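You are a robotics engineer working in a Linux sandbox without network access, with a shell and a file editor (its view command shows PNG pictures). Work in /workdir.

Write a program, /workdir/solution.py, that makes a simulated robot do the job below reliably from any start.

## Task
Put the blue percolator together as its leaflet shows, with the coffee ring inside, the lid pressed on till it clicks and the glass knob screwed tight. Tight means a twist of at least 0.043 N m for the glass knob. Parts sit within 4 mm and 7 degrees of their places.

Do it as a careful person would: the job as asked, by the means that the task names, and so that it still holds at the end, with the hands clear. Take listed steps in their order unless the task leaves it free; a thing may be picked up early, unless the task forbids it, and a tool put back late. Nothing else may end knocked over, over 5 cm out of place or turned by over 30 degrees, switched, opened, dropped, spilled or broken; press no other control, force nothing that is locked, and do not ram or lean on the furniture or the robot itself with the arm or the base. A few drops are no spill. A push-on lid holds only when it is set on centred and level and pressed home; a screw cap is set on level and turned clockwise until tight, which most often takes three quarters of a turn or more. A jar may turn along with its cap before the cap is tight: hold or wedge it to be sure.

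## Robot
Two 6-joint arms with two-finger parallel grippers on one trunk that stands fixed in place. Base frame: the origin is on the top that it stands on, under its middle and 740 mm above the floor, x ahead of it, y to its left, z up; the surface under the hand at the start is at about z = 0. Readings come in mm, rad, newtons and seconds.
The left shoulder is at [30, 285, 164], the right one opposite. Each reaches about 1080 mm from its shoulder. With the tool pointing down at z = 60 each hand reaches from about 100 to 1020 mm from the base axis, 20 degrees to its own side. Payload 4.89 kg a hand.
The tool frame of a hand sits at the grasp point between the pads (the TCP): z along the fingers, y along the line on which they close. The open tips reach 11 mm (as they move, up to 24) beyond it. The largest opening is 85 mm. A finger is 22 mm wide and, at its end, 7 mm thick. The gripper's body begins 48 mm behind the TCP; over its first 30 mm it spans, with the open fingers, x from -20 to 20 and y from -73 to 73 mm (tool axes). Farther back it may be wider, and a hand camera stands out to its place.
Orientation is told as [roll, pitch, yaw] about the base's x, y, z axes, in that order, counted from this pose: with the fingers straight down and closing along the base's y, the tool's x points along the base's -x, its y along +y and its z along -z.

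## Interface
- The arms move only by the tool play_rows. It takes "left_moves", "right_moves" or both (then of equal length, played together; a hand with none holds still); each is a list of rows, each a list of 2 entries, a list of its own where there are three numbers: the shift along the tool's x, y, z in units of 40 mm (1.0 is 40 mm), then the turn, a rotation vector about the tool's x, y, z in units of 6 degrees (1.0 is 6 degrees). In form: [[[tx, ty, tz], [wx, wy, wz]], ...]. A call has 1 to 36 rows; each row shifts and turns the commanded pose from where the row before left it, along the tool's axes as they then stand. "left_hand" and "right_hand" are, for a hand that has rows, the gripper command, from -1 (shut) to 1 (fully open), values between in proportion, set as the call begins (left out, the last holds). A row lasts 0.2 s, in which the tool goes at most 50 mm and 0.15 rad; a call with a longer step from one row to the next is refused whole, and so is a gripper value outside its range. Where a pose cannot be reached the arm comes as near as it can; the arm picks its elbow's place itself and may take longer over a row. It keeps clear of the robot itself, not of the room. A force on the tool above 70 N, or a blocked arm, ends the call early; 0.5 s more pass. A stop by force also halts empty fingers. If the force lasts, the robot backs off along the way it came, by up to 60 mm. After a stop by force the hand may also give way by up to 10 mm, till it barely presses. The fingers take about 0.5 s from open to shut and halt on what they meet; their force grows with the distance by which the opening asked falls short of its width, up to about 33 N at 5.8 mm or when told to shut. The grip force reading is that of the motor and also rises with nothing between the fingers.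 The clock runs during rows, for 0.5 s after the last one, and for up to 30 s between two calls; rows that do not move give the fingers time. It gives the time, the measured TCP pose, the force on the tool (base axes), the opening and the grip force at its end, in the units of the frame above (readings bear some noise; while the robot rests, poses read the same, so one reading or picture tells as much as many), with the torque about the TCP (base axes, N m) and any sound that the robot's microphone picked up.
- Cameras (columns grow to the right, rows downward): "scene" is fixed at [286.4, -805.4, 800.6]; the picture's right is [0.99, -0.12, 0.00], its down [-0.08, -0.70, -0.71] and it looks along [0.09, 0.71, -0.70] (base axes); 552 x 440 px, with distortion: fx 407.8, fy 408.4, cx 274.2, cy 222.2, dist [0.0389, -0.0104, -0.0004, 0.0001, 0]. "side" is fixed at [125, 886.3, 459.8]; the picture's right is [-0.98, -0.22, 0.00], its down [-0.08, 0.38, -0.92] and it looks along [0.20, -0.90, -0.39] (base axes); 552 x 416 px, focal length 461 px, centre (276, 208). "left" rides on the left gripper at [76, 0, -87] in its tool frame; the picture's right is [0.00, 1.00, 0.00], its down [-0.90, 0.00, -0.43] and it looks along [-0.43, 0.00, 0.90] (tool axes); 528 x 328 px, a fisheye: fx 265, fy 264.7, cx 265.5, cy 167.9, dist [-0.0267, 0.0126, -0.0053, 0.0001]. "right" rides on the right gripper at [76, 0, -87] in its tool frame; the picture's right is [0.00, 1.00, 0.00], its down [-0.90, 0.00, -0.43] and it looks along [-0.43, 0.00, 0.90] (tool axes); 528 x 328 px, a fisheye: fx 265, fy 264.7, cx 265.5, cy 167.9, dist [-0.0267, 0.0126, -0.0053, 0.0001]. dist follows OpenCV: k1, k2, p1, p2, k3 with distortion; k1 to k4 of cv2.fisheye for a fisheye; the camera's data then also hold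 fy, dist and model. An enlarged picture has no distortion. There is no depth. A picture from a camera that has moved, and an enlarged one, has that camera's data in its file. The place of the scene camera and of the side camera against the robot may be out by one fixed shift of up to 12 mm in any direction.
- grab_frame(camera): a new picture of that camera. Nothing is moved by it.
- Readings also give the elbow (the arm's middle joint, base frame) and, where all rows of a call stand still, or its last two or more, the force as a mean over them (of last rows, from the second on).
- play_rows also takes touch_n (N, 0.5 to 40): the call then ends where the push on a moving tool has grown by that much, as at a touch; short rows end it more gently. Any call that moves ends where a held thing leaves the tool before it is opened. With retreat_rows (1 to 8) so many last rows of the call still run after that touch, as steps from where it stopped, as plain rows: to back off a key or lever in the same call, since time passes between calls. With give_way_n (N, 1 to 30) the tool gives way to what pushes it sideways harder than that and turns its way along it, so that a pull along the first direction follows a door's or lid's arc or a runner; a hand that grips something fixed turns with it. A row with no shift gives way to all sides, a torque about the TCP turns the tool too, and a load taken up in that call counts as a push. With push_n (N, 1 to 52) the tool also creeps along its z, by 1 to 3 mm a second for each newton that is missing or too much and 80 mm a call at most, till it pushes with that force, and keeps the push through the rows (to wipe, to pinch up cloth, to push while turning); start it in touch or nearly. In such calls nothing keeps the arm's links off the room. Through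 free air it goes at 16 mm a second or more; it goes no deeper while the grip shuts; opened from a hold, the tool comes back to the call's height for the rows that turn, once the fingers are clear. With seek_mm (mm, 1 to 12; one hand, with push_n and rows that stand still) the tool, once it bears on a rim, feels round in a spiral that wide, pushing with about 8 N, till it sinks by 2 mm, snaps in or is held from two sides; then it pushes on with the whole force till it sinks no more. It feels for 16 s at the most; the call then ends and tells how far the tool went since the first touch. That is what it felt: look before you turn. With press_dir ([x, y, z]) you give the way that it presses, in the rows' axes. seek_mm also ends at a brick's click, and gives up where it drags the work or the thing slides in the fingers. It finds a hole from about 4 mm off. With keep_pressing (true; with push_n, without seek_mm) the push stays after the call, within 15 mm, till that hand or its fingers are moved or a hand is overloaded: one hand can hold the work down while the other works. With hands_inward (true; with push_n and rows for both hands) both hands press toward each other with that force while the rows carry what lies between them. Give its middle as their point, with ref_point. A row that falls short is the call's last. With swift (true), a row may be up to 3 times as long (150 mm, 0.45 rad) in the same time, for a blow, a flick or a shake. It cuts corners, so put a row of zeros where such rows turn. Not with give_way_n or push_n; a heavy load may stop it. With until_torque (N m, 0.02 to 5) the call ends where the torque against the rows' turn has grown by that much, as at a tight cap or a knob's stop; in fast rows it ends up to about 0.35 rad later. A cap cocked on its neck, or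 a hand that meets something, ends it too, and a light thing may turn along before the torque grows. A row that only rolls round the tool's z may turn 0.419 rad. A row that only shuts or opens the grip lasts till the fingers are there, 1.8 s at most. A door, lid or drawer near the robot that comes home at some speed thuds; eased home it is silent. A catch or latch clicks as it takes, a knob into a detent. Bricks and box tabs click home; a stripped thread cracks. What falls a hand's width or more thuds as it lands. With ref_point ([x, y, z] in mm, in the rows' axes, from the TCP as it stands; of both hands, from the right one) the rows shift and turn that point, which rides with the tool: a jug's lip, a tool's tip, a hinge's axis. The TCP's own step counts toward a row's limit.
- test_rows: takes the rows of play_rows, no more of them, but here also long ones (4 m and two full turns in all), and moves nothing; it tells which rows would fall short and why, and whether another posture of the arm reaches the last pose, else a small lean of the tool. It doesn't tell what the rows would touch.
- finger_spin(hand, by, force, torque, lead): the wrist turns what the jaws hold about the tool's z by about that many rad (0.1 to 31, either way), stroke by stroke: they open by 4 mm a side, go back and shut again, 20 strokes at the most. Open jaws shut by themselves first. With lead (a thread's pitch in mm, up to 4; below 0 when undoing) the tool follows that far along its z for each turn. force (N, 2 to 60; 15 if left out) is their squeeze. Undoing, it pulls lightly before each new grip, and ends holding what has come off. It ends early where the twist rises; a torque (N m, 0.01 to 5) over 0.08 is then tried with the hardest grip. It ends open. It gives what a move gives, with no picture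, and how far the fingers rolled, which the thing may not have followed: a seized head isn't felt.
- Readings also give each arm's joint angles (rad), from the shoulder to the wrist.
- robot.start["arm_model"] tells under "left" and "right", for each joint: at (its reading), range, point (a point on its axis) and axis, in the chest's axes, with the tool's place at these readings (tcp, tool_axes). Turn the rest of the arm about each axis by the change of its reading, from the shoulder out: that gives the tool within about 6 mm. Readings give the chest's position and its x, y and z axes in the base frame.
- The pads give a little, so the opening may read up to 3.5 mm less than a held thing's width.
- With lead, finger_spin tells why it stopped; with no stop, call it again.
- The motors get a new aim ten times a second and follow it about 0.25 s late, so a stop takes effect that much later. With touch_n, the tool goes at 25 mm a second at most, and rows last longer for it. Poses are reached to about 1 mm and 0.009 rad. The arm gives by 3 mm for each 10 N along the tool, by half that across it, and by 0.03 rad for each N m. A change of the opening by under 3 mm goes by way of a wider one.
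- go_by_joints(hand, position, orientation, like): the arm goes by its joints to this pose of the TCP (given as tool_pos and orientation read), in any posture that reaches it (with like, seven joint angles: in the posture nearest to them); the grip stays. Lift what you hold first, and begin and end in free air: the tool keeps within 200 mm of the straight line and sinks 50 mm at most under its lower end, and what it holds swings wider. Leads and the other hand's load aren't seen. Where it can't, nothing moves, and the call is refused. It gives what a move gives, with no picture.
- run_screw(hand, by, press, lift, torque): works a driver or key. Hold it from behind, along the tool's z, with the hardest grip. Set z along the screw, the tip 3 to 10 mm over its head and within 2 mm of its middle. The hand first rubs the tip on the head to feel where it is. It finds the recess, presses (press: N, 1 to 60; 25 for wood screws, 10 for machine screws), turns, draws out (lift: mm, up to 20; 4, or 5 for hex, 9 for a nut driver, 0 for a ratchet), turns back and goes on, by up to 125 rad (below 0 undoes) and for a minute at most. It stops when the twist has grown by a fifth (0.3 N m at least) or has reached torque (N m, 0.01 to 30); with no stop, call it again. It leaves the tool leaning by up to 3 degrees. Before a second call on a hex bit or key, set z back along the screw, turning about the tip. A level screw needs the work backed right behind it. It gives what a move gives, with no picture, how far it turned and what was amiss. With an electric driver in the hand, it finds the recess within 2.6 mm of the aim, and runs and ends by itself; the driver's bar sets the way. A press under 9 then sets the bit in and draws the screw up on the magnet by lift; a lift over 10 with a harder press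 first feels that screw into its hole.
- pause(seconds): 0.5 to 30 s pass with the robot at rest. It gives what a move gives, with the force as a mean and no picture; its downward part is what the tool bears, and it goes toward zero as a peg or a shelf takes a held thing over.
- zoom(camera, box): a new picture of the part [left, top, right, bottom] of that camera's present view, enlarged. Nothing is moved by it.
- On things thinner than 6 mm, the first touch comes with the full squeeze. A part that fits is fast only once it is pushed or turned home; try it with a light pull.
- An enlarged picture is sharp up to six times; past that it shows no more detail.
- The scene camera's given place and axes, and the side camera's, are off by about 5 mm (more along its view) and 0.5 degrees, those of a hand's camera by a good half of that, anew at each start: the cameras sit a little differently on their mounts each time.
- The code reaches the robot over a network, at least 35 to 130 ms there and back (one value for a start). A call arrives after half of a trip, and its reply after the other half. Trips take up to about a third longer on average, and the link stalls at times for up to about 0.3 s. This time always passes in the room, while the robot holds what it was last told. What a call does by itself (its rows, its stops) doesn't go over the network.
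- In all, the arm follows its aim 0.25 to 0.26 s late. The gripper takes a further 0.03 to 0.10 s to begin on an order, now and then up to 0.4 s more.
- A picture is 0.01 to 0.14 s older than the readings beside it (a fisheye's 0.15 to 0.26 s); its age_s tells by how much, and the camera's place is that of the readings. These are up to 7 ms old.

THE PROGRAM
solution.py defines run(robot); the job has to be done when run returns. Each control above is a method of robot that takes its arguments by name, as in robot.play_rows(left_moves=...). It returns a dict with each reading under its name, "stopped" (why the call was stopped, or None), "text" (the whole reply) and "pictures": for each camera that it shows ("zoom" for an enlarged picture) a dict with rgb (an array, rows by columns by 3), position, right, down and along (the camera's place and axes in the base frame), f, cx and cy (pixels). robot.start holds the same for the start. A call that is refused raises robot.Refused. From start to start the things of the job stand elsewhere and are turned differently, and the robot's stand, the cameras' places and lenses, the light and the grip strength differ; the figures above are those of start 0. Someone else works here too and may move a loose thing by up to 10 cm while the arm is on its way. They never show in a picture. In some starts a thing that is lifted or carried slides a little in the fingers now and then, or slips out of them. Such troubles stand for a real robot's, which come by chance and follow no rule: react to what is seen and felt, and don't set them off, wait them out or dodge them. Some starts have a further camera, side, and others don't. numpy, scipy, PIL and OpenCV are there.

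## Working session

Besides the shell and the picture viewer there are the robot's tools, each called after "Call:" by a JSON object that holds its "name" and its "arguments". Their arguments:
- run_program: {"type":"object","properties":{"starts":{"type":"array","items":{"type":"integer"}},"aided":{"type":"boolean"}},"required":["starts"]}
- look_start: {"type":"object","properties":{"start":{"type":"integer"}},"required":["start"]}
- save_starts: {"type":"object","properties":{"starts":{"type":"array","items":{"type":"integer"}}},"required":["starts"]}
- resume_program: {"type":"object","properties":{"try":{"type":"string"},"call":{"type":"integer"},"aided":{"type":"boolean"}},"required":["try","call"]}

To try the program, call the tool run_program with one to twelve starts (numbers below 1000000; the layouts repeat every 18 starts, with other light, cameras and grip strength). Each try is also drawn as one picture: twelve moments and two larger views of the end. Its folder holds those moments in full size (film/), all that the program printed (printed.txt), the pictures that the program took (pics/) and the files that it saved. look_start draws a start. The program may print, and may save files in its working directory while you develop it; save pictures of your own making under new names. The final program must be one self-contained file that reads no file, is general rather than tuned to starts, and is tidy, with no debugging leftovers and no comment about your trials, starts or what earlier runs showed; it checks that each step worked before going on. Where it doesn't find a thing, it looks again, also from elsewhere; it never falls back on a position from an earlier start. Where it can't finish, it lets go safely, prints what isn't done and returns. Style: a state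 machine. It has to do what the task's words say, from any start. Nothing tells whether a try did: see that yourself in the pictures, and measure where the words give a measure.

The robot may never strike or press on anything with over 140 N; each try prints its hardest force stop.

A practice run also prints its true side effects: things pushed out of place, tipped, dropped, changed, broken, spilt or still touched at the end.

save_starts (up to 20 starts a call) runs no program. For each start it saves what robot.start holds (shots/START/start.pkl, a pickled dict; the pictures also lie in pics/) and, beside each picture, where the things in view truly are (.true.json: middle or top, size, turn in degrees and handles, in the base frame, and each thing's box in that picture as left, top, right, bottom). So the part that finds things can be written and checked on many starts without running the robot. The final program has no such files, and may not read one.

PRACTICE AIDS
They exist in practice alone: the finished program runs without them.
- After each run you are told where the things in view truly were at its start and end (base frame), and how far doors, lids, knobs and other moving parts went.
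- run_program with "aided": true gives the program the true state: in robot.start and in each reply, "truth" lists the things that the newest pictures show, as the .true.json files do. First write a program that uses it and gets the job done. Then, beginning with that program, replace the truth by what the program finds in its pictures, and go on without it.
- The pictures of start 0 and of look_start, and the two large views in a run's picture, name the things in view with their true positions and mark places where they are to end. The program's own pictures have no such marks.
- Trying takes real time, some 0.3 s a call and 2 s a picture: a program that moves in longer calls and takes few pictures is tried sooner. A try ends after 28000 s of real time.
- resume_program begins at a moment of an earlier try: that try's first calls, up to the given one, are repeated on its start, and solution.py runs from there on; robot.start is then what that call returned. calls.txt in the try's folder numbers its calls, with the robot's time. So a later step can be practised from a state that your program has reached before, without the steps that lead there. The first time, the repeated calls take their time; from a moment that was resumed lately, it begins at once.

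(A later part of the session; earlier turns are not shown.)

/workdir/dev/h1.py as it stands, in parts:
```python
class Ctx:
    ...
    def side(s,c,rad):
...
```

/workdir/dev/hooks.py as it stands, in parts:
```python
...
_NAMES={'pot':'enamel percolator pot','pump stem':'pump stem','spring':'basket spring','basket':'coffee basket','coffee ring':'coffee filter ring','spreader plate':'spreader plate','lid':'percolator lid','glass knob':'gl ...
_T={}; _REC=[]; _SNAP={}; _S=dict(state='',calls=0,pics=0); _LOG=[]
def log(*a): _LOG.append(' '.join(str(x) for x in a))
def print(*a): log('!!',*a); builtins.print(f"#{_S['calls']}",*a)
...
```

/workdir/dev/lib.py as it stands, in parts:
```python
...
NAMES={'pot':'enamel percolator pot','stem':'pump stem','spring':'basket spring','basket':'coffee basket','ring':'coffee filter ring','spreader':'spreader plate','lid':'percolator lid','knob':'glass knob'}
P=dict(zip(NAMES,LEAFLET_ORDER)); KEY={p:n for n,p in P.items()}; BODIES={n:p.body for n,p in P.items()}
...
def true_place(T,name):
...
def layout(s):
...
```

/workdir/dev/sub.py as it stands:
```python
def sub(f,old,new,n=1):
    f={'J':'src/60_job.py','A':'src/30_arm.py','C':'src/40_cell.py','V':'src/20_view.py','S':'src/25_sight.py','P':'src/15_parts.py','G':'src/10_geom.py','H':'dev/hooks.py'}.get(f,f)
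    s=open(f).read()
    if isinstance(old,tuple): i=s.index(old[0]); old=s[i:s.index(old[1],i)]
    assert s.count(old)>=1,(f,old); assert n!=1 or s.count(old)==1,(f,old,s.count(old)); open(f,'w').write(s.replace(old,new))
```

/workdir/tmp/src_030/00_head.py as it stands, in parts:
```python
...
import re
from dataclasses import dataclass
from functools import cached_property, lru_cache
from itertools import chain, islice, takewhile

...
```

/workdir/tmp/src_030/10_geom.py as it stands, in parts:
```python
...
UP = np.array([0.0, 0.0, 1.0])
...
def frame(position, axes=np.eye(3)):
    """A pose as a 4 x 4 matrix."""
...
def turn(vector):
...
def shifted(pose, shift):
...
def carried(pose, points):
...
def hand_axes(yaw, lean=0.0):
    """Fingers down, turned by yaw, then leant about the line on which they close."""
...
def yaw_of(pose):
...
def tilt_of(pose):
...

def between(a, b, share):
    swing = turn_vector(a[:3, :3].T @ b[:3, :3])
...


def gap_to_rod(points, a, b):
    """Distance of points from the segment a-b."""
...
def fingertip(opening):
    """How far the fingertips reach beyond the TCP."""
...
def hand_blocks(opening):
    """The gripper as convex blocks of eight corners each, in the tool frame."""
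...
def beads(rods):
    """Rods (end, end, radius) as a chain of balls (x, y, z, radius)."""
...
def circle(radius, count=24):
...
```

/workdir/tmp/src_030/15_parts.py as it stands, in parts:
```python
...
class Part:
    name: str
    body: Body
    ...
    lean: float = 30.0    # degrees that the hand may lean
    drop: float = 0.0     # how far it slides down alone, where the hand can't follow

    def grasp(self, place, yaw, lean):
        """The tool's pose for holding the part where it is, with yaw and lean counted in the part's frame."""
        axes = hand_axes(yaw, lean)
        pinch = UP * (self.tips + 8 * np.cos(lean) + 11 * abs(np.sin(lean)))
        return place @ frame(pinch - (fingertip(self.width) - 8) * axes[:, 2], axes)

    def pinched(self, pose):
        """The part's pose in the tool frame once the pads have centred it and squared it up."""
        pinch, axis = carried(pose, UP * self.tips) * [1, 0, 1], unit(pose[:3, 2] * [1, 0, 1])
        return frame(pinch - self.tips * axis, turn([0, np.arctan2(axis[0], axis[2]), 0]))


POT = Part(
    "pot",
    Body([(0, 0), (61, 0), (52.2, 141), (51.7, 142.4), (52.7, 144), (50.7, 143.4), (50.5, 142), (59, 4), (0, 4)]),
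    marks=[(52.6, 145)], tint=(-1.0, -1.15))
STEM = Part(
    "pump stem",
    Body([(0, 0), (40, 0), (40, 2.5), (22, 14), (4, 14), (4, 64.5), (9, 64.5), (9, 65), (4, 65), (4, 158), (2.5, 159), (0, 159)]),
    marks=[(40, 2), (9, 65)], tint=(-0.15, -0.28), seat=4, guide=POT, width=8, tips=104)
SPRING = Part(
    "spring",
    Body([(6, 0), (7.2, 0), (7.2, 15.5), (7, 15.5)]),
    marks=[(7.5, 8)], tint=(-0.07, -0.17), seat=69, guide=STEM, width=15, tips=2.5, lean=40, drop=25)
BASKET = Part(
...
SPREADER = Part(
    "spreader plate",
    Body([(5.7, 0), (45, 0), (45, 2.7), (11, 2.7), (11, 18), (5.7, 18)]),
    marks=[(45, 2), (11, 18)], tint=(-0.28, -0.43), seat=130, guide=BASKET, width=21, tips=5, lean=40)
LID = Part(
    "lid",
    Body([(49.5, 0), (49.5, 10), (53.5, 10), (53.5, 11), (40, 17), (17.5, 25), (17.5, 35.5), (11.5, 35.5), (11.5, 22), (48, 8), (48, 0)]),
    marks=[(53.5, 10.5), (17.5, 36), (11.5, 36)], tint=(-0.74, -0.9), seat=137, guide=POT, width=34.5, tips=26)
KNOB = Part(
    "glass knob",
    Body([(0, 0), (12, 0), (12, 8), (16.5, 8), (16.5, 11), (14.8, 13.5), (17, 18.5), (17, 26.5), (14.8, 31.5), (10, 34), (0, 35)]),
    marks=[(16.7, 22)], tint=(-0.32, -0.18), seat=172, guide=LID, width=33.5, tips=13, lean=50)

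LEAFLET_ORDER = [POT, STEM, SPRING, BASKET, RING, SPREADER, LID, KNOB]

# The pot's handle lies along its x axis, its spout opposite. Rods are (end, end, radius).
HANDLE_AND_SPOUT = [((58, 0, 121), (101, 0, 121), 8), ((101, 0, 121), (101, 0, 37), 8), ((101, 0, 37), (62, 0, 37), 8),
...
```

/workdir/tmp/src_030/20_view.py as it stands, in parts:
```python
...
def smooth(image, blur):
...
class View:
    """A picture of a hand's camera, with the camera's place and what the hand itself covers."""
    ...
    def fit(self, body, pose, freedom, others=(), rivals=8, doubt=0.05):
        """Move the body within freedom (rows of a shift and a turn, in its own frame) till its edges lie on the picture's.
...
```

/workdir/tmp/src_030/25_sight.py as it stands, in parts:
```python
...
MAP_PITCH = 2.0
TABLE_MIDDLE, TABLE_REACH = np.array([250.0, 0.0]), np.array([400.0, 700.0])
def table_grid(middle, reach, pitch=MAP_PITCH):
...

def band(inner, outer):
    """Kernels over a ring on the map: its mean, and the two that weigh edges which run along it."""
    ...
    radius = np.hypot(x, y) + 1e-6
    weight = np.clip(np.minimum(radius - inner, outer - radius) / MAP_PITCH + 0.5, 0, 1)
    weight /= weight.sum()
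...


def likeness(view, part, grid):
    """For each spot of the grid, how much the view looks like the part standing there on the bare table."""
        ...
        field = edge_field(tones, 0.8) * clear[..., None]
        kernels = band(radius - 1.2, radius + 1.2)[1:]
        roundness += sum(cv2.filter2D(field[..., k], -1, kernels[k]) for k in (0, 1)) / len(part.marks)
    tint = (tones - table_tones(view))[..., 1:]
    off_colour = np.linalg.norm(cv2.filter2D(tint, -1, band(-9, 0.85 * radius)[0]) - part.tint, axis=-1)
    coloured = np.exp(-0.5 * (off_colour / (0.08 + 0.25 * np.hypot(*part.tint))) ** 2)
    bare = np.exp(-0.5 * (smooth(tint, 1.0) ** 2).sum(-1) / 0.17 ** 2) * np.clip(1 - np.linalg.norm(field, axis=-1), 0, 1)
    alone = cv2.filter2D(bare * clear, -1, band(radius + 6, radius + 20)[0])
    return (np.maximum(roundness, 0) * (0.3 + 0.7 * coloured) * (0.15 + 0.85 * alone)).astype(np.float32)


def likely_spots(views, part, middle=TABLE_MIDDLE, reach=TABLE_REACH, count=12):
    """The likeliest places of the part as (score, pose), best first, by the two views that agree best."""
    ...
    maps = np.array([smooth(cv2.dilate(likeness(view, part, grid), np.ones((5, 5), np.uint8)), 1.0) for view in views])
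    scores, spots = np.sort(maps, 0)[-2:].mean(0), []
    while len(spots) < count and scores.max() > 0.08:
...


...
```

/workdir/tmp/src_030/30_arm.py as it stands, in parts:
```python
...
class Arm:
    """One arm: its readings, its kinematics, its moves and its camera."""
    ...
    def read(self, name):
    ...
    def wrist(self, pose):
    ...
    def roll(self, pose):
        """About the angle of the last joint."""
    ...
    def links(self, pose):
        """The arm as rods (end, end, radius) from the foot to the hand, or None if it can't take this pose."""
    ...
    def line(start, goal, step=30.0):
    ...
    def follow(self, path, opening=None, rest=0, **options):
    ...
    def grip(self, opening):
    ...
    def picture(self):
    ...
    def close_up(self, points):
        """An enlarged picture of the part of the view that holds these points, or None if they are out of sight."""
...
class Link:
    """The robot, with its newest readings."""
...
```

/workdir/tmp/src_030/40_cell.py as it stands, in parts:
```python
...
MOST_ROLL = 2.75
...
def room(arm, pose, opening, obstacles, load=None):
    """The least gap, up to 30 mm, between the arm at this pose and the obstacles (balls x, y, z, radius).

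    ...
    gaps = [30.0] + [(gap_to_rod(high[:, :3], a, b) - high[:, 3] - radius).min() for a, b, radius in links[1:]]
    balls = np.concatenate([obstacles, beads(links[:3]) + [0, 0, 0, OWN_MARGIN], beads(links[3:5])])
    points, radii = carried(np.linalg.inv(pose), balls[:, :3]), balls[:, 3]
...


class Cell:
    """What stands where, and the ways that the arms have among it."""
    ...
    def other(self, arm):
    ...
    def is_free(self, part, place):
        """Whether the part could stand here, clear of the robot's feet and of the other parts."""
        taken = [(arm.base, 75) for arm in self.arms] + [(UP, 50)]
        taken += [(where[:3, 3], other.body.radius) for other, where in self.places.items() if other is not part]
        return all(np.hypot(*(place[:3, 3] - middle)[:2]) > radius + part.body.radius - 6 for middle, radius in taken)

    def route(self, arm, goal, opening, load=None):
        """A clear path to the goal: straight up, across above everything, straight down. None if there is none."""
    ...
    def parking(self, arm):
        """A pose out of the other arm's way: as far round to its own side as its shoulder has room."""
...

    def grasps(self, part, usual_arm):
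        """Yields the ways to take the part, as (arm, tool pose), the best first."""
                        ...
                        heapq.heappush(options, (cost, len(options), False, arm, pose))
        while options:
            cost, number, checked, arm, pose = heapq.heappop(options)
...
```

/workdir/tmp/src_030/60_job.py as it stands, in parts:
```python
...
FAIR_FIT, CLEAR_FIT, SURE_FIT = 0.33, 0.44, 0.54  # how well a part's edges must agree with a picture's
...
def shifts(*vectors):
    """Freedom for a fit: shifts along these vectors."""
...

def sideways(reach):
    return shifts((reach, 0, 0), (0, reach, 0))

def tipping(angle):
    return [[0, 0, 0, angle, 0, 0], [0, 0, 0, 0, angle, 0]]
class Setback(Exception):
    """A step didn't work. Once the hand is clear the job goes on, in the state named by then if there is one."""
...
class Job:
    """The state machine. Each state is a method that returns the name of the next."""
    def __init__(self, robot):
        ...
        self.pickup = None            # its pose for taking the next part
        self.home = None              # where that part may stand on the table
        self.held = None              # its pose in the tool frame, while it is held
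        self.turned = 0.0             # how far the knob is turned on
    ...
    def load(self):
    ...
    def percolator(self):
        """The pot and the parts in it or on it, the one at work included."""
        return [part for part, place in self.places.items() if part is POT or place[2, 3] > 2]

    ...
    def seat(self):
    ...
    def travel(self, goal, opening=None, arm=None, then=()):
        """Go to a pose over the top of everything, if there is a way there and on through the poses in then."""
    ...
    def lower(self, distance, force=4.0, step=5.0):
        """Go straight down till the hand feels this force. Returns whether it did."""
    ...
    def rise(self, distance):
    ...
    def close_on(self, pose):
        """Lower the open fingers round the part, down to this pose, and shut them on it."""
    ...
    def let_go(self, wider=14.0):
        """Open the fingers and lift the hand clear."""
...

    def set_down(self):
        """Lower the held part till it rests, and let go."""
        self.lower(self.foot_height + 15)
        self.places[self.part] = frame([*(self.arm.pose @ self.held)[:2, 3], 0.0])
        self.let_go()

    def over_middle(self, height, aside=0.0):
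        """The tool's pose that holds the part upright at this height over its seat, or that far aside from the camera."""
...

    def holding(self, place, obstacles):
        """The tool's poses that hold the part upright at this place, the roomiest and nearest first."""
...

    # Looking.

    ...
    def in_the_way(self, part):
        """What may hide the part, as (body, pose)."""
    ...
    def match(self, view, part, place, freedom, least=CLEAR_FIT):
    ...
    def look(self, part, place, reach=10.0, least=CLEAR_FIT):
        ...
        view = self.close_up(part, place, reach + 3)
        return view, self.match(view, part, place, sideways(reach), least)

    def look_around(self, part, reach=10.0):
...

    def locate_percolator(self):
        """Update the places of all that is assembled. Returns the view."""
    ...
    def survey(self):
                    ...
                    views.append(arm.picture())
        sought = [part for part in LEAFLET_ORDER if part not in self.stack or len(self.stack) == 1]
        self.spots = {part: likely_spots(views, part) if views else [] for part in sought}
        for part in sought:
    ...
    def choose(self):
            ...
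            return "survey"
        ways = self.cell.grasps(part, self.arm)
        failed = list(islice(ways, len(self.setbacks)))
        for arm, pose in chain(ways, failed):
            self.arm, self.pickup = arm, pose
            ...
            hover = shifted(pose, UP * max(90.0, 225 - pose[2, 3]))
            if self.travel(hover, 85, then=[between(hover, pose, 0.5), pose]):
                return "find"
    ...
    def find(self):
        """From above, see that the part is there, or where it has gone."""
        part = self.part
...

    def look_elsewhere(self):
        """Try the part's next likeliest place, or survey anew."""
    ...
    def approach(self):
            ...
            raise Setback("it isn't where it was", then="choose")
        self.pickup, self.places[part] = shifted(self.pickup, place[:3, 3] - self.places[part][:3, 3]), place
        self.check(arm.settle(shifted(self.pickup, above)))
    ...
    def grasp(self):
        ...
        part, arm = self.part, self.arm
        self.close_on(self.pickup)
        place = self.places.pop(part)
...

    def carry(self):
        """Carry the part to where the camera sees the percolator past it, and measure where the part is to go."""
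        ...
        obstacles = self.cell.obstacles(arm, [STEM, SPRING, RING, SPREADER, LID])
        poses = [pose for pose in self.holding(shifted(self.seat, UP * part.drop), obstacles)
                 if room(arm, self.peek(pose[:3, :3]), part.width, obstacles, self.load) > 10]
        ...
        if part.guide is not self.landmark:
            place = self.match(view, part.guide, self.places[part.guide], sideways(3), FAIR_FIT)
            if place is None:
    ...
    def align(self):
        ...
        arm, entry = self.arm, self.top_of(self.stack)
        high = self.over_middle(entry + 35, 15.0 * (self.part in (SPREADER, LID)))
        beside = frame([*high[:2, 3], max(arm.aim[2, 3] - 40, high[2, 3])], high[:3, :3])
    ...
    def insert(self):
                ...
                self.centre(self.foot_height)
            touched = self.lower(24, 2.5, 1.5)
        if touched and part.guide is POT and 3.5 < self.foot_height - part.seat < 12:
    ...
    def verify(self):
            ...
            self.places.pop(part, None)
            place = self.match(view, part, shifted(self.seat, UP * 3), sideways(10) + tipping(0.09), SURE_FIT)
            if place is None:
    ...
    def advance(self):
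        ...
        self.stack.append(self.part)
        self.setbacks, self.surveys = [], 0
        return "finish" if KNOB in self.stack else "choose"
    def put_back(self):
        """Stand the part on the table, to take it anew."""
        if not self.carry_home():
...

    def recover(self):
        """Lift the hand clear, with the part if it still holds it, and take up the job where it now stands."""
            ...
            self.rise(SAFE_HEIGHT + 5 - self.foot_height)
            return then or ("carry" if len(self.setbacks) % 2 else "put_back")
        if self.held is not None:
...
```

View /workdir/tmp/m.png

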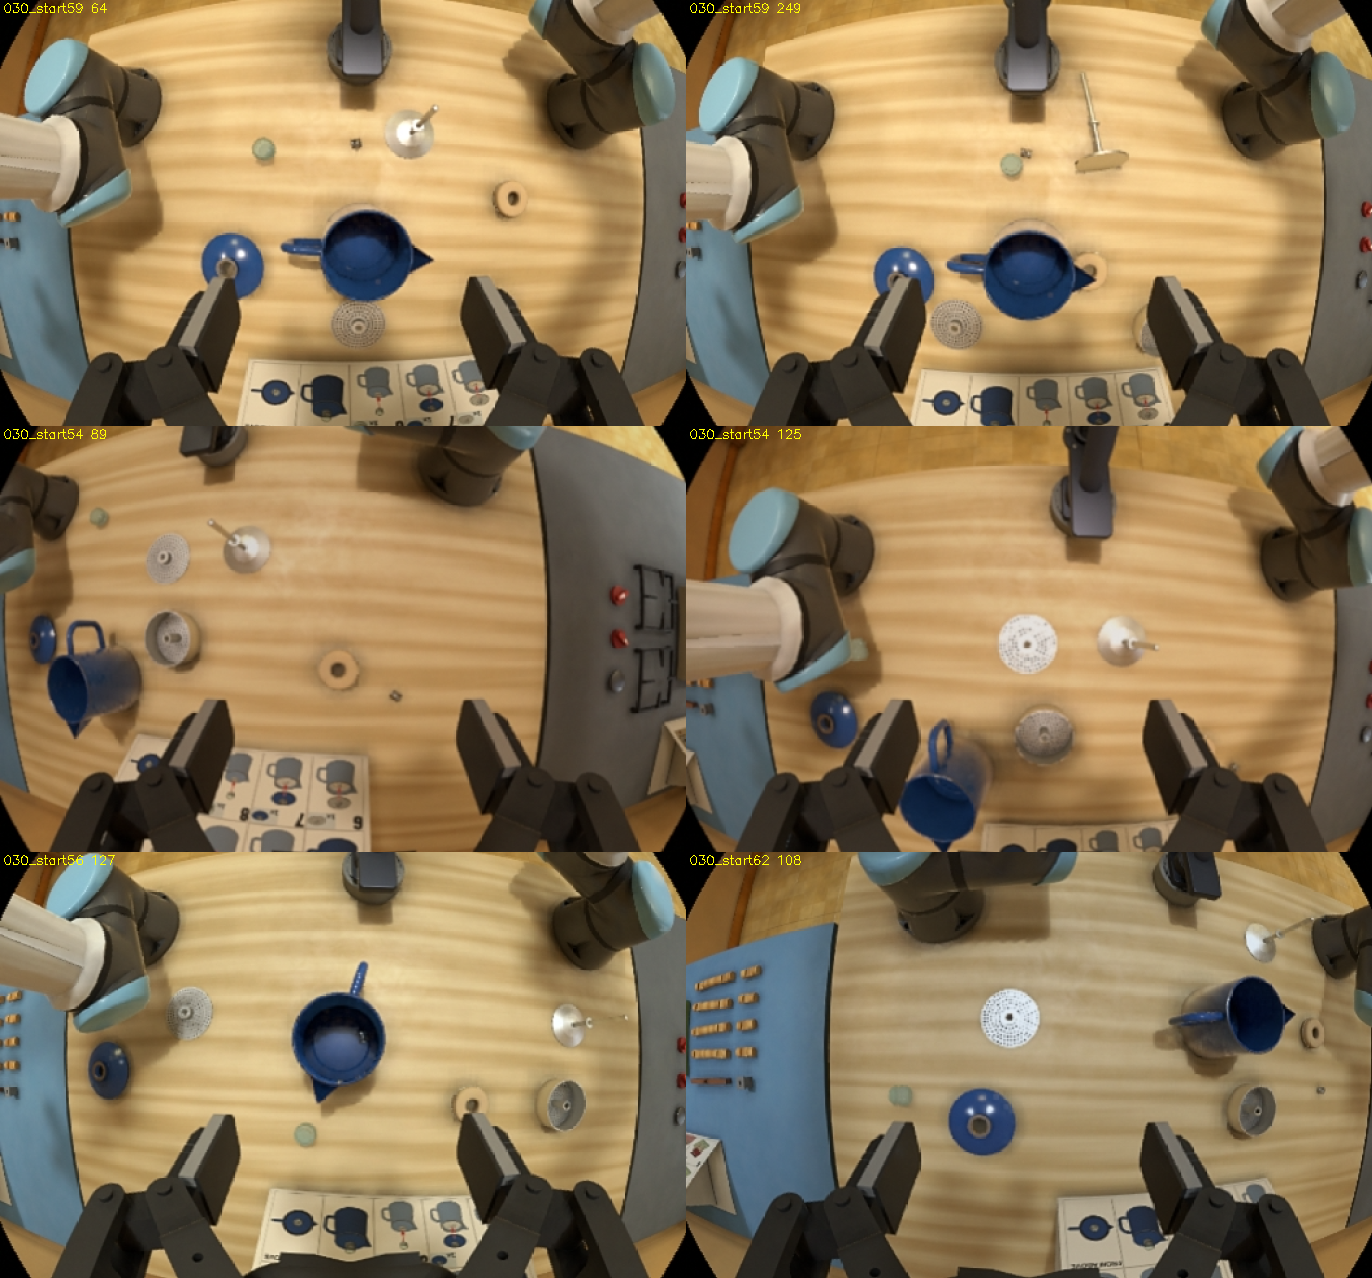

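```bash
cd /workdir && cp -r src tmp/src_032 && cat > tmp/ed.py <<'E'
exec(open('dev/sub.py').read())
# ---- geometry
sub('G','''def between(a, b, share):''','''def tumbled(pose):
    return tilt_of(pose) > 1


def between(a, b, share):''')
# ---- parts
sub('P',('''    drop: float = 0.0 ''','''    def pinched(self'''),'''    drop: float = 0.0     # how far it slides down alone, where the hand can't follow
    aside: float = 0.0    # how far aside it is held for the camera to see it and the percolator apart
    tumbles: tuple = ()   # the tilts, in degrees, at which it may lie after a fall

    def middle(self, place):
        return carried(place, UP * self.body.height / 2)

    def resting(self, spot, way=0.0, tilt=0.0):
        """Its pose when it rests on this spot, tipped by tilt toward the direction way."""
        axes = turn(UP * way) @ turn([0, tilt, 0])
        return frame(spot - axes[:, 2] * [1, 1, 0] * self.body.height / 2 - UP * (self.body.skin @ axes[2]).min(), axes)

    def grasp(self, place, yaw, lean):
        """The tool's pose for holding the part where it is."""
        axes, pinch = hand_axes(yaw, lean), carried(place, UP * (self.tips + 8))
        pinch[2] = max(pinch[2] - 8, 2.5) + 8 * np.cos(lean) + 11 * abs(np.sin(lean))
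        return frame(pinch - (fingertip(self.width) - 8) * axes[:, 2], axes)

''')
sub('P','width=8, tips=104)','width=8, tips=104, tumbles=(103,))')
sub('P','lean=40, drop=25)','lean=40, drop=25, tumbles=(90,))')
sub('P','tips=5, lean=40)','tips=5, lean=40, aside=15)')
sub('P','width=34.5, tips=26)','width=34.5, tips=26, aside=15)')
sub('P','tips=13, lean=50)','tips=13, lean=50, aside=40, tumbles=(88, 180))')
sub('P','''# The pot's handle''','''LYING_ROD = replace(STEM, marks=[(4, 20)], tint=(0.0, 0.0))  # what shows of a fallen stem; it mirrors the table

# The pot's handle''')
sub('src/00_head.py','import dataclass','import dataclass, replace')
sub('src/00_head.py','chain, islice, takewhile','chain, islice, product, takewhile')
# ---- sight
sub('S',('def band(','    weight = np.clip'),'''def band(inner, outer, span):
    """Kernels over a ring on the map, stretched both ways by span: its mean, and the two that weigh edges along it."""
    reach = int((outer + np.hypot(*span)) / MAP_PITCH) + 2
    cells = np.stack(np.meshgrid(*[np.arange(-reach, reach + 1) * MAP_PITCH] * 2), -1)
    x, y = np.moveaxis(cells - np.clip(cells @ span / (span @ span + 1e-9), -1, 1)[..., None] * span, -1, 0)
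    radius = np.hypot(x, y) + 1e-6
''')
sub('S','def likeness(view, part, grid):','def likeness(view, part, grid, span=np.zeros(2)):')
sub('S','band(radius - 1.2, radius + 1.2)','band(radius - 1.2, radius + 1.2, span)')
sub('S','band(-9, 0.85 * radius)','band(-9, 0.85 * radius, span)')
sub('S','band(radius + 6, radius + 20)','band(radius + 6, radius + 20, span)')
sub('S',('def likely_spots(','    scores, spots ='),'''def likely_spots(views, part, middle=TABLE_MIDDLE, reach=TABLE_REACH, count=12, fallen=False):
    """The likeliest places of the part as (score, pose), best first, by the two views that agree best."""
    grid, spans = table_grid(middle, reach), circle(55, 48)[:24, :2] if fallen and part is STEM else []
    maps = [np.max([likeness(view, part, grid)] + [likeness(view, LYING_ROD, grid, span) for span in spans], 0) for view in views]
    maps = [smooth(cv2.dilate(scores, np.ones((5, 5), np.uint8)), 1.0) for scores in maps]
''')
# ---- cell
sub('C','''    balls = np.concatenate([obstacles, beads(links[:3])''','''    gaps += [carried(pose, hand_blocks(opening)[10:])[..., 2].min(), links[-2][0][2] - links[-2][2]]
    balls = np.concatenate([obstacles, beads(links[:3])''')
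sub('C','between the arm at this pose and the obstacles (balls x, y, z, radius).','between the arm at this pose and the table or the obstacles (balls x, y, z, radius).')
sub('C',('''        return all(np.hypot(*(place[:3, 3] - middle)''','''    def route('''),'''        ends = carried(place, [UP * 0, UP * part.body.height])[:, :2]
        return all(gap_to_rod(middle[:2], *ends) > radius + part.body.radius - 6 for middle, radius in taken)

''')
sub('C','Whether the part could stand here','Whether the part could rest here')
sub('C',('''    def grasps(self''','''        while options:'''),'''    def grasps(self, part, place, usual_arm):
        """Yields the ways to take the part from this place, as (arm, tool pose), the best first."""
        opening, options = part.width + part.slack, []
        obstacles = {arm: self.obstacles(arm, [part], self.parking(self.other(arm))) for arm in self.arms}
        leans = (50, -40, 0, 25) if tumbled(place) else [lean for lean in (0, 10, 20, 30, 40, 50, -10, -20) if lean <= part.lean]
        for arm, lean, yaw in product(self.arms, np.radians(leans), np.radians(np.arange(0, 360, 15))):
            pose = part.grasp(place, yaw_of(place) + yaw, lean)
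            stretch = np.hypot(*(arm.wrist(pose) - arm.base)[:2])
            cost = (120 * slant(pose, place) + 8 * (lean < 0) + 3 * abs(arm.roll(pose)) + 5 * (arm is not usual_arm)
                    + 6 * (not arm.calibrated) + max(0, stretch - 600) / 10 + max(0, 230 - stretch) / 3)
            if abs(pose[:3, 1] @ place[:3, 2]) < 0.2 and abs(arm.roll(pose)) < MOST_ROLL and arm.links(pose):
                heapq.heappush(options, (cost, len(options), False, arm, pose))
''')
sub('G','''def between(a, b, share):''','''def slant(tool, place):
    """How far a hand is from pointing down the axis of a part."""
    return np.arccos(np.clip(-tool[:3, 2] @ place[:3, 2], -1, 1))


def between(a, b, share):''')
open('src/40_cell.py','a').write('''
    def can_stand_up(self, part, place):
        """Whether a hand can take the lying part from so near its top that it can stand it on its foot."""
        return any(slant(pose, place) < 1.15 for _, pose in self.grasps(part, place, None))
''')
# ---- job
sub('J',('def sideways(reach)','def tipping('),'''def sliding(part, place, reach):
    """Freedom to slide on a level, and to swivel if the part lies on its side."""
    x, y, z = place[:3, :3]
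    swivel = z * reach / (part.body.height / 2 + 20)
    return shifts(reach * x, reach * y) + [[*np.cross(UP * part.body.height / 2, swivel), *swivel]] * int(abs(z[2]) < 0.5)


''')
sub('J','''        self.home = None              # where that part may stand on the table
''','''        self.homes = []               # the spots on the table where the hand has reached for that part
        self.fit_to_go = False        # whether it was taken upright from the table
''')
sub('J','if part is POT or place[2, 3] > 2]','if part is POT or (place[2, 3] > 2 and not tumbled(place))]')
sub('J',('''    def set_down(self)''','''    def over_middle('''),'''    def set_down(self):
        """Lower the held part till it rests, and let go."""
        self.lower(self.foot_height + 15)
        self.let_go()

''')
sub('J',('''    def holding(self''','''    # Looking.'''),'''    def holding(self, spot, obstacles, tilt=0.0):
        """The tool's poses in which the held part rests on this spot, the roomiest and nearest first."""
        arm = self.arm
        poses = [self.part.resting(spot, way, tilt) @ np.linalg.inv(self.held) for way in np.radians(np.arange(0, 360, 15))]
        return sorted((pose for pose in poses if abs(arm.roll(pose)) < MOST_ROLL - 0.2),
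                      key=lambda pose: abs(arm.roll(pose) - arm.roll(arm.aim)) - min(12, room(arm, pose, self.part.width + 14, obstacles)))

    def carry_home(self):
        """Bring the held part over a free spot, upright if the hand can set it down so. Returns its place there, or None."""
        part, cell, obstacles = self.part, self.cell, self.cell.obstacles(self.arm)
        for tilt, spot in product(np.radians([0, *np.outer(part.tumbles[:1], [1, -1]).flat]), self.homes):
            for pose in self.holding(spot, obstacles, tilt):
                place = pose @ self.held
                if (room(self.arm, pose, part.width + 14, obstacles) > 3 and cell.is_free(part, place)
                        and (not tilt or cell.can_stand_up(part, place)) and self.travel(shifted(pose, UP * 25), then=[pose])):
                    return place
        return None

''')
sub('J','self.match(view, part, place, sideways(reach), least)','self.match(view, part, place, sliding(part, place, reach), least)')
sub('J','''    def locate_percolator(self):''','''    def look_any_way(self, part):
        """The pose that fits best among all in which the part can rest about its last place, or None."""
        last = self.places[part]
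        spot = part.middle(last) * [1, 1, 0]
        poses = [last] + [part.resting(spot, way, tilt) for tilt in np.radians([0, *part.tumbles])
                          for way in np.radians(np.arange(0, 360, 20) if np.sin(tilt) > 0.5 else [0])]
        view = self.arm.close_up(np.concatenate([carried(pose, part.body.skin) + shift for pose in poses for shift in circle(15, 4)]))
        if view is None:
            return None
        fits = [view.fit(part.body, pose, sliding(part, pose, 8 + part.body.height / 10), self.in_the_way(part)) for pose in poses]
        place, quality = max(fits, key=lambda fit: fit[1] + 0.04 * (fit is fits[0]))
        return place if quality >= CLEAR_FIT else None

    def locate_percolator(self):''')
sub('J','self.spots = {part: likely_spots(views, part) if views else [] for part in sought}',
        'self.spots = {part: likely_spots(views, part, fallen=bool(self.homes)) if views else [] for part in sought}')
sub('J','''        ways = self.cell.grasps(part, self.arm)
        failed = list(islice(ways, len(self.setbacks)))
''','''        ways = self.cell.grasps(part, self.places[part], self.arm)
        failed = list(islice(ways, 0 if tumbled(self.places[part]) else len(self.setbacks)))
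''')
sub('J','then=[between(hover, pose, 0.5), pose]','then=arm.line(hover, pose, 40.0)')
sub('J',('''        """From above, see that''','''    def look_elsewhere'''),'''        """From above, see that the part is there, or where it has gone. Once handled, it may also have tumbled."""
        part, last = self.part, self.places[self.part]
        place = self.look_any_way(part) if self.homes and part.tumbles and part not in self.percolator else self.look_around(part)[1]
        if place is None:
            return "look_elsewhere"
        self.pickup, self.places[part] = place @ np.linalg.inv(last) @ self.pickup, place
        if place[:3, 2] @ last[:3, 2] < 0.9:
            raise Setback("it has tumbled" if tumbled(place) else "it stands upright after all", then="choose")
        return "approach" if np.linalg.norm(place[:3, 3] - last[:3, 3]) < 8 and place[:3, 2] @ last[:3, 2] > 0.99 else "choose"

''')
sub('J','''shifted(self.pickup, place[:3, 3] - self.places[part][:3, 3]), place''','''place @ np.linalg.inv(self.places[part]) @ self.pickup, place''')
sub('J',('''        self.close_on(self.pickup)''','''    def carry(self)'''),'''        on_table = part not in self.percolator
        if on_table:
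            self.homes.insert(0, part.middle(self.places[part]) * [1, 1, 0])
        self.close_on(self.pickup)
        place = self.places.pop(part)
        self.held, self.fit_to_go = part.pinched(np.linalg.inv(arm.pose) @ place), on_table and not tumbled(place)
        self.surveys, self.turned = 0, 0.0
        self.link.clicked &= part is KNOB
        self.rise(25)
        return "carry" if self.fit_to_go else "put_back"

''')
sub('J','self.holding(shifted(self.seat, UP * part.drop), obstacles)','self.holding(self.seat[:3, 3] + UP * part.drop, obstacles)')
sub('J','self.places[part.guide], sideways(3), FAIR_FIT)','self.places[part.guide], shifts((3, 0, 0), (0, 3, 0)), FAIR_FIT)')
sub('J','sideways(10) + tipping(0.09)','sliding(part, self.seat, 10) + tipping(0.09)')
sub('J','15.0 * (self.part in (SPREADER, LID))','self.part.aside')
sub('J','self.setbacks, self.surveys = [], 0','self.setbacks, self.homes, self.surveys = [], [], 0')
sub('J',('''        """Stand the part on the table, to take''','''    def recover('''),'''        """Set the part down on the table, to take it anew."""
        place = self.carry_home()
        if place is None:
            raise Setback("no way to put it back")
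        self.places[self.part] = place
        self.set_down()
        if tumbled(place):
            raise Setback("it still lies on its side")
        return "choose"

''')
sub('J','"carry" if len(self.setbacks) % 2 else','"carry" if self.fit_to_go and len(self.setbacks) % 2 else')
sub('J','touched = self.lower(24, 2.5, 1.5)','touched = self.lower(28, 2.5, 1.5)')
E
python3 tmp/ed.py && dev/build.sh final && cat dev/t5.py && python3 - <<'E'
import json,glob
print(json.load(open('/workdir/shots/0/pics/000_left.true.json'))['things'][:3])
E
```

```text
from lib import *
class R: pass
for s in range(18):
    r=R(); r.start=pickle.load(open(f'shots/{s}/start.pkl','rb')); T={}
    for f in glob.glob(f'shots/{s}/pics/*.true.json'):
        for t in json.load(open(f))['things']: T[t['name']]=t
    if s==13: T['basket spring']=dict(centre=[116,160,8],foot_top_z=[0,16])
    link=Link(r); arms=[Arm(link,'left'),Arm(link,'right')]; cell=Cell(arms)
    for n,p in P.items(): cell.places[p]=frame(true_place(T,n),turn(UP*np.radians(T[NAMES[n]]['yaw'] if n=='pot' else 0)))
    arm=None; out=[]; t0=time.time()
    for p in LEAFLET_ORDER[1:]:
        g=list(islice(cell.grasps(p,arm),10))
        if not g: out.append(KEY[p]+' NONE'); del cell.places[p]; continue
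        arm,pose=g[0]; arm.calibrated=True
        ob=cell.obstacles(arm,[p],cell.parking(cell.other(arm)))
        gap=min(room(arm,shifted(pose,UP*z),p.width+p.slack,ob) for z in (0,50,100,150,210))
        lean=np.degrees(np.arcsin(pose[2,0]))
        out.append(f"{KEY[p][:4]} {arm.side[0]}{'' if abs(lean)<1 else ' L%d'%round(lean)} g{gap:.0f} r{np.hypot(*(arm.wrist(pose)-arm.base)[:2]):.0f}"+('' if len(g)==10 else f' N{len(g)}'))
        del cell.places[p]
    print(s,' | '.join(out),round(time.time()-t0))
[{'name': 'enamel percolator pot', 'centre': [411.0, -202.0, 73.0], 'size': [188.0, 122.0, 145.0], 'yaw': -178.0, 'tilt': 0, 'foot_top_z': [0.0, 145.0], 'box': [-10, -34, 118, 124]}, {'name': 'pump stem', 'centre': [212.0, 64.0, 80.0], 'size': [80.0, 80.0, 159.0], 'yaw': 154.0, 'tilt': 0, 'foot_top_z': [0.0, 159.0], 'box': [143, -124, 231, -51]}, {'name': 'basket spring', 'centre': [320.0, 429.0, 8.0], 'size': [15.0, 15.0, 16.0], 'yaw': 142.0, 'tilt': 0, 'foot_top_z': [0.0, 16.0], 'box': [407, -19, 423, -5]}]
```

```bash
cd /workdir && sed -i 's/cell.grasps(p,arm)/cell.grasps(p,cell.places[p],arm)/' dev/t5.py && (cd dev && python3 t5.py | cut -c1-190) && cat > dev/t31.py <<'E'
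from lib import *
class R: pass
rng=np.random.default_rng(0); tally={}
for s in range(18):
    r=R(); r.start=pickle.load(open(f'shots/{s}/start.pkl','rb')); T=layout(s)
    link=Link(r); arms=[Arm(link,'left'),Arm(link,'right')]; cell=Cell(arms)
    for n,p in P.items(): cell.places[p]=frame(true_place(T,n),turn(UP*np.radians(T[NAMES[n]]['yaw'] if n=='pot' else 0)))
    cell.obstacles(arms[0])
    for p in LEAFLET_ORDER[1:]:
        home=cell.places.pop(p)[:3,3]
        for tilt in p.tumbles:
            for k in range(6):
                for _ in range(100):
                    spot=home+(cell.places[POT][:3,3]-home)*rng.uniform(0,.5)+rng.normal(0,50,3)*[1,1,0]
                    place=p.resting(spot,rng.uniform(0,6.3),np.radians(tilt))
                    if cell.is_free(p,place) and spot[0]<cell.far_edge+20: break
                g=list(cell.grasps(p,place,None)); best=min([slant(w,place) for _,w in g],default=9)
                key='direct' if best<(1.15 if tilt<170 else 2.5) else 'some' if g else 'none'
                tally.setdefault((p.name,tilt),{}).setdefault(key,[]).append(spot[:2].round().tolist())
for k,v in tally.items(): print(k,{a:len(b) for a,b in v.items()},v.get('none',[])[:12])
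E
cd dev && time python3 t31.py
```

```text
0 stem l g30 r387 | spri l g30 r260 | bask l g30 r562 | ring l g30 r401 | spre l g30 r529 | lid r g30 r293 | knob l g22 r675 4
1 stem l g22 r192 | spri l g30 r316 | bask l g30 r435 | ring l L10 g24 r239 | spre l g21 r669 | lid r g30 r374 | knob r g30 r442 4
2 stem l g26 r196 | spri l g30 r277 | bask l g30 r340 | ring l g30 r420 | spre r L10 g30 r244 | lid r g30 r273 | knob r g24 r499 4
3 stem l g30 r419 | spri l L-10 g10 r341 | bask l g30 r439 | ring r g30 r636 | spre r g30 r378 | lid r L10 g25 r259 | knob r g27 r414 8
4 stem r g30 r572 | spri l g30 r374 | bask l g26 r225 | ring l g30 r443 | spre r L10 g22 r247 | lid r g30 r302 | knob r g18 r407 5
5 stem l g30 r347 | spri l g25 r445 | bask l g30 r415 | ring l L10 g30 r280 | spre l g26 r563 | lid l g30 r682 | knob l g30 r573 6
6 stem l g30 r363 | spri l g23 r259 | bask l g30 r486 | ring l g30 r328 | spre l g30 r343 | lid r g30 r431 | knob r g30 r529 4
7 stem l g30 r317 | spri l g13 r490 | bask r g30 r669 | ring r g30 r548 | spre l g29 r668 | lid r L20 g22 r243 | knob r L10 g28 r235 6
8 stem r g30 r598 | spri l g23 r415 | bask l g30 r459 | ring l L10 g30 r278 | spre r L10 g30 r276 | lid r g30 r374 | knob r g30 r281 4
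9 stem l g30 r414 | spri l L-10 g30 r237 | bask l g30 r514 | ring l g30 r348 | spre r g30 r253 | lid r g30 r298 | knob r L30 g15 r252 6
10 stem r g30 r436 | spri r g30 r467 | bask r g30 r634 | ring l g23 r281 | spre r L20 g26 r239 | lid r g30 r451 | knob r g30 r353 5
11 stem l g30 r280 | spri l L10 g30 r275 | bask l g30 r449 | ring l g30 r327 | spre l g30 r422 | lid l g27 r661 | knob r L20 g25 r248 5
12 stem r g30 r592 | spri l g27 r455 | bask l g28 r438 | ring l g30 r252 | spre l g30 r437 | lid r g30 r346 | knob r L40 g14 r279 N8 6
13 stem r g22 r421 | spri r g30 r583 | bask l g30 r357 | ring l L10 g30 r239 | spre l g30 r474 | lid r g30 r369 | knob r g30 r267 3
14 stem l g30 r437 | spri l g30 r291 | bask r g30 r625 | ring l g30 r456 | spre l g30 r612 | lid r g30 r302 | knob l g21 r666 5
15 stem l g30 r297 | spri l L10 g22 r268 | bask l g30 r271 | ring l g30 r355 | spre l g24 r550 | lid r L20 g17 r237 | knob r g30 r286 6
16 stem r g30 r550 | spri l L10 g26 r255 | bask l g30 r436 | ring l g27 r519 | spre r L10 g29 r247 | lid r g30 r403 | knob r g30 r247 6
17 stem l g30 r364 | spri l g30 r284 | bask l L10 g21 r218 | ring l g28 r366 | spre l L-20 g29 r605 | lid l g30 r711 | knob l g26 r488 5
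('pump stem', 103) {'some': 43, 'direct': 56, 'none': 9} [[266.0, 258.0], [292.0, 341.0], [198.0, 312.0], [186.0, 345.0], [187.0, 44.0], [98.0, -70.0], [276.0, 5.0], [214.0, -38.0], [83.0, 39.0]]
('spring', 90) {'direct': 58, 'some': 29, 'none': 21} [[305.0, 150.0], [298.0, 186.0], [282.0, 53.0], [216.0, -12.0], [151.0, 151.0], [331.0, 40.0], [338.0, 115.0], [436.0, 62.0], [446.0, 85.0], [339.0, 55.0], [387.0, 184.0], [304.0, 26.0]]
('glass knob', 88) {'direct': 56, 'none': 21, 'some': 31} [[174.0, -336.0], [305.0, -252.0], [382.0, -51.0], [391.0, -112.0], [238.0, -157.0], [265.0, -108.0], [272.0, -109.0], [271.0, -98.0], [236.0, -43.0], [191.0, -301.0], [189.0, -163.0], [240.0, -392.0]]
('glass knob', 180) {'direct': 105, 'none': 3} [[242.0, -55.0], [267.0, -88.0], [159.0, -430.0]]
real	6m55.260s
user	6m54.874s
sys	0m0.216s
```

```bash
cd /workdir && cat > dev/e_tip.py <<'E'
_todo=[STEM,STEM,SPRING,SPRING,SPRING,KNOB,KNOB,KNOB]
def before(j,state):
    if state=='survey' and not _S.get('began'): return
    if state=='choose' and not _S.get('began'):
        _S['began']=1; LEAFLET_ORDER[:]=[POT,_todo[0]]; _S['n']=0
    if state=='give_up':
        print('GIVE UP',j.part.name,j.setbacks[-1],_T[_NAMES[j.part.name]]['centre'],_T[_NAMES[j.part.name]]['tilt'])
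        if j.held is not None: j.set_down()
        _todo[:]=[p for p in _todo if p is not j.part]
        if not _todo: return 'end'
        LEAFLET_ORDER[:]=[POT,_todo[0]]; j.setbacks=[]; j.homes=[]; j.surveys=0; _S['n']=0; return 'choose'
    if state=='survey' and len(j.stack)==1 and _S.get('began'):
        _S['keep']=dict(j.places)
    if state=='carry':
        arm,part=j.arm,j.part; rng=np.random.default_rng(int(j.link.reading['t']*10))
        arm.picture(); t=_T[_NAMES[part.name]]
        if _S['n']: print('  holds',part.name,'true tilt',t['tilt'],'after',len(j.setbacks),'setbacks')
        j.setbacks=[]
        if not _todo or _todo[0] is not part:
            j.put_back(); _S['n']=0
            if not _todo: return 'end'
            LEAFLET_ORDER[:]=[POT,_todo[0]]; j.homes=[]; return 'choose'
        _todo.pop(0); _S['n']+=1; ob=j.cell.obstacles(arm)
        for _ in range(300):
            spot=np.array([rng.uniform(200,450),rng.uniform(-300,300),0]); tilt=np.radians({STEM:75,SPRING:55,KNOB:62}[part]); up={STEM:10,SPRING:25,KNOB:rng.uniform(15,130)}[part]
            place=shifted(part.resting(spot,rng.uniform(0,6.3),-tilt*rng.choice([-1,1])),UP*up); pose=place@np.linalg.inv(j.held)
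            if j.cell.is_free(STEM,place) and abs(arm.roll(pose))<2.5 and room(arm,pose,60,ob)>20 and j.travel(pose): break
        j.held=None; arm.grip(part.width+40); arm.follow([],rest=20); j.let_go(); arm.picture(); t=_T[_NAMES[part.name]]
        print(part.name,'tipped',spot.round(),'->',t['centre'],'tilt',t['tilt'],'' if _NAMES[part.name] in _S['fresh'] else 'STALE')
        j.setbacks.append(Setback('slip')); return 'choose'
E
cat >> dev/hooks.py <<'E'
_fit=View.fit
def _hook_any(self,part):
    fits=[]
    def f(v,body,pose,freedom,others=(),**k):
        r=_fit(v,body,pose,freedom,others,**k); fits.append((v,pose,*r)); return r
    View.fit=f
    try: place=_any(self,part)
    finally: View.fit=_fit
    t=_T.get(_NAMES[part.name],{}); best={}
    for v,p0,p,q in fits: k=round(np.degrees(tilt_of(p))); best[k]=max(best.get(k,0),round(float(q),2))
    log(f"   #{_S['calls']} any {part.name} {best} ->",None if place is None else (part.middle(place).round(1).tolist(),round(np.degrees(tilt_of(place))),round(np.degrees(yaw_of(place)))),'true',t.get('centre'),t.get('tilt'),t.get('yaw'))
    if fits:
        v=fits[0][0]
        _REC.append(dict(call=v.lens['call'],state='any',part=part.name,hand=False,cam=v.pose,tool=v.tool,opening=v.opening,place=fits[0][1],pose=place,thing=t,side=self.arm.side,others=[([p.name for p in _ALL if p.body is b][0],w) for b,w in self.in_the_way(part)]))
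    return place
_ALL=list(LEAFLET_ORDER); _any=Job.look_any_way; Job.look_any_way=_hook_any
E
python3 - <<'E'
exec(open('/workdir/dev/sub.py').read())
sub('J','if part not in self.stack or len(self.stack) == 1]','if part not in self.stack or len(self.stack) == 1]')
sub('C','(50, -40, 0, 25)','(50, -40, 25, -20, 0)')
E
dev/build.sh dev dev/e_tip.py
```

```text
(no output)
```

Call:
{"name": "run_program", "arguments": {"starts": [54,56,62], "aided": true}}

```text
start 54: the program ran to its end; ended at 984 s after 495 calls; force stops 0; side effects: none; picture: runs/033_start54/film.png
truly, at the start (base frame, mm): enamel percolator pot middle [411.0, -202.0, 73.0], turned -178.0 degrees; pump stem middle [212.0, 64.0, 80.0], turned 154.0 degrees; basket spring middle [320.0, 429.0, 8.0], turned 142.0 degrees; coffee basket middle [353.0, -59.0, 23.0], turned -22.0 degrees; coffee filter ring middle [403.0, 212.0, 13.0], turned -110.0 degrees; spreader plate middle [216.0, -85.0, 9.0], turned 114.0 degrees; percolator lid middle [353.0, -435.0, 18.0], turned -64.0 degrees; glass knob middle [117.0, -252.0, 18.0], turned -83.0 degrees; percolator leaflet middle [633.0, 45.0, 133.0], turned -92.0 degrees
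truly, at the end (base frame, mm): enamel percolator pot middle [411.0, -202.0, 73.0], turned -178.0 degrees; pump stem middle [276.0, 267.0, 22.0], turned -141.0 degrees; basket spring middle [222.0, 232.0, 7.0], turned 64.0 degrees; coffee basket middle [353.0, -59.0, 23.0], turned -22.0 degrees; coffee filter ring middle [403.0, 212.0, 13.0], turned -110.0 degrees; spreader plate middle [216.0, -85.0, 9.0], turned 114.0 degrees; percolator lid middle [353.0, -435.0, 18.0], turned -64.0 degrees; glass knob middle [361.0, 308.0, 20.0], turned -85.0 degrees; short log middle [308.0, -850.0, 10.0], turned -91.0 degrees; percolator leaflet middle [633.0, 45.0, 133.0], turned -92.0 degrees; short log middle [252.0, -850.0, 10.0], turned -89.0 degrees; short log middle [196.0, -850.0, 10.0], turned -92.0 degrees; long log middle [308.0, -1000.0, 10.0], turned -91.0 degrees; long log middle [252.0, -1000.0, 10.0], turned -89.0 degrees; short log middle [140.0, -850.0, 10.0], turned -88.0 degrees
#63 pump stem tipped [273. 294.   0.] -> [276.0, 267.0, 22.0] tilt 103 
#161 GIVE UP pump stem it isn't to be found where a hand can take it [276.0, 267.0, 22.0] 103
#184 spring tipped [287. 128.   0.] -> [292.0, 124.0, 7.0] tilt 90 
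#209 spring, find: it has tumbled
#214 spring, find: it has tumbled
#250   holds spring true tilt 1 after 3 setbacks
#257 spring tipped [205. 215.   0.] -> [222.0, 232.0, 7.0] tilt 90 
#365 GIVE UP spring it isn't to be found where a hand can take it [222.0, 232.0, 7.0] 90
#373 glass knob, approach: the arm fell short
#383 glass knob, approach: the arm fell short
#414 glass knob tipped [340. 294.   0.] -> [361.0, 308.0, 20.0] tilt 130 
#495 GIVE UP glass knob it isn't to be found where a hand can take it [361.0, 308.0, 20.0] 130
sounds thud calls 495 pics 122 real 1421

start 56: the program ran to its end; ended at 949 s after 431 calls; force stops 0; side effects: none; picture: runs/033_start56/film.png
truly, at the start (base frame, mm): enamel percolator pot middle [271.0, -50.0, 73.0], turned 162.0 degrees; pump stem middle [247.0, 361.0, 80.0], turned -48.0 degrees; basket spring middle [201.0, 181.0, 8.0], turned -125.0 degrees; coffee basket middle [387.0, 326.0, 23.0], turned 77.0 degrees; coffee filter ring middle [382.0, 151.0, 13.0], turned 12.0 degrees; spreader plate middle [228.0, -311.0, 9.0], turned 111.0 degrees; percolator lid middle [323.0, -491.0, 18.0], turned 167.0 degrees; glass knob middle [431.0, -86.0, 18.0], turned -20.0 degrees; percolator leaflet middle [630.0, 30.0, 133.0], turned -94.0 degrees
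truly, at the end (base frame, mm): enamel percolator pot middle [271.0, -50.0, 73.0], turned 162.0 degrees; pump stem middle [250.0, 80.0, 22.0], turned -30.0 degrees; basket spring middle [368.0, 35.0, 7.0], turned 144.0 degrees; coffee basket middle [387.0, 326.0, 23.0], turned 77.0 degrees; coffee filter ring middle [382.0, 151.0, 13.0], turned 12.0 degrees; spreader plate middle [228.0, -311.0, 9.0], turned 111.0 degrees; percolator lid middle [323.0, -491.0, 18.0], turned 167.0 degrees; glass knob middle [256.0, 164.0, 17.0], turned 157.0 degrees; short log middle [308.0, -850.0, 10.0], turned -91.0 degrees; short log middle [252.0, -850.0, 10.0], turned -89.0 degrees; percolator leaflet middle [630.0, 30.0, 133.0], turned -94.0 degrees; short log middle [196.0, -850.0, 10.0], turned -92.0 degrees; long log middle [308.0, -1000.0, 10.0], turned -91.0 degrees; long log middle [252.0, -1000.0, 10.0], turned -89.0 degrees; short log middle [140.0, -850.0, 10.0], turned -88.0 degrees
#70 pump stem tipped [217. 144.   0.] -> [236.0, 175.0, 22.0] tilt 103 
#95 pump stem, find: it has tumbled
#130   holds pump stem true tilt 0 after 2 setbacks
#137 pump stem tipped [221.  67.   0.] -> [250.0, 80.0, 22.0] tilt 103 
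#224 GIVE UP pump stem it isn't to be found where a hand can take it [250.0, 80.0, 22.0] 103
#247 spring tipped [383.  17.   0.] -> [368.0, 35.0, 7.0] tilt 90 
#328 GIVE UP spring it isn't to be found where a hand can take it [368.0, 35.0, 7.0] 90
#350 glass knob tipped [252. 155.   0.] -> [256.0, 164.0, 17.0] tilt 88 
#431 GIVE UP glass knob it isn't to be found where a hand can take it [256.0, 164.0, 17.0] 88
sounds  calls 431 pics 112 real 1378

start 62: the program ran to its end; ended at 852 s after 410 calls; force stops 0; side effects: none; picture: runs/033_start62/film.png
truly, at the start (base frame, mm): enamel percolator pot middle [262.0, 26.0, 73.0], turned -85.0 degrees; pump stem middle [95.0, 177.0, 80.0], turned 66.0 degrees; basket spring middle [424.0, 221.0, 8.0], turned -157.0 degrees; coffee basket middle [410.0, 123.0, 23.0], turned 90.0 degrees; coffee filter ring middle [266.0, 299.0, 13.0], turned 114.0 degrees; spreader plate middle [263.0, -298.0, 9.0], turned 114.0 degrees; percolator lid middle [425.0, -341.0, 18.0], turned -51.0 degrees; glass knob middle [335.0, -475.0, 18.0], turned -164.0 degrees; percolator leaflet middle [648.0, -11.0, 133.0], turned -90.0 degrees
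truly, at the end (base frame, mm): enamel percolator pot middle [262.0, 26.0, 73.0], turned -85.0 degrees; pump stem middle [264.0, 197.0, 22.0], turned 127.0 degrees; basket spring middle [417.0, 276.0, 7.0], turned -27.0 degrees; coffee basket middle [410.0, 123.0, 23.0], turned 90.0 degrees; coffee filter ring middle [266.0, 299.0, 13.0], turned 114.0 degrees; spreader plate middle [263.0, -298.0, 9.0], turned 114.0 degrees; percolator lid middle [425.0, -341.0, 18.0], turned -51.0 degrees; glass knob middle [414.0, -107.0, 17.0], turned 90.0 degrees; percolator leaflet middle [648.0, -11.0, 133.0], turned -90.0 degrees; small grate middle [440.0, 890.0, 21.0], turned -88.0 degrees; small grate middle [270.0, 890.0, 21.0], turned -92.0 degrees; red knob middle [355.0, 760.0, 14.0], turned -40.0 degrees; red knob middle [270.0, 760.0, 14.0], turned -155.0 degrees; burner cap middle [440.0, 760.0, 8.0], turned -90.0 degrees
#49 pump stem, approach: it isn't where it was
#80 pump stem tipped [243. 178.   0.] -> [264.0, 197.0, 22.0] tilt 103 
#170 GIVE UP pump stem it isn't to be found where a hand can take it [264.0, 197.0, 22.0] 103
#197 spring tipped [382. 290.   0.] -> [417.0, 276.0, 7.0] tilt 90 
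#222 spring, find: it has tumbled
#283 GIVE UP spring it isn't to be found where a hand can take it [417.0, 276.0, 7.0] 90
#328 glass knob tipped [ 425. -109.    0.] -> [414.0, -107.0, 17.0] tilt 88 
#410 GIVE UP glass knob it isn't to be found where a hand can take it [414.0, -107.0, 17.0] 88
sounds thud calls 410 pics 110 real 1233
```

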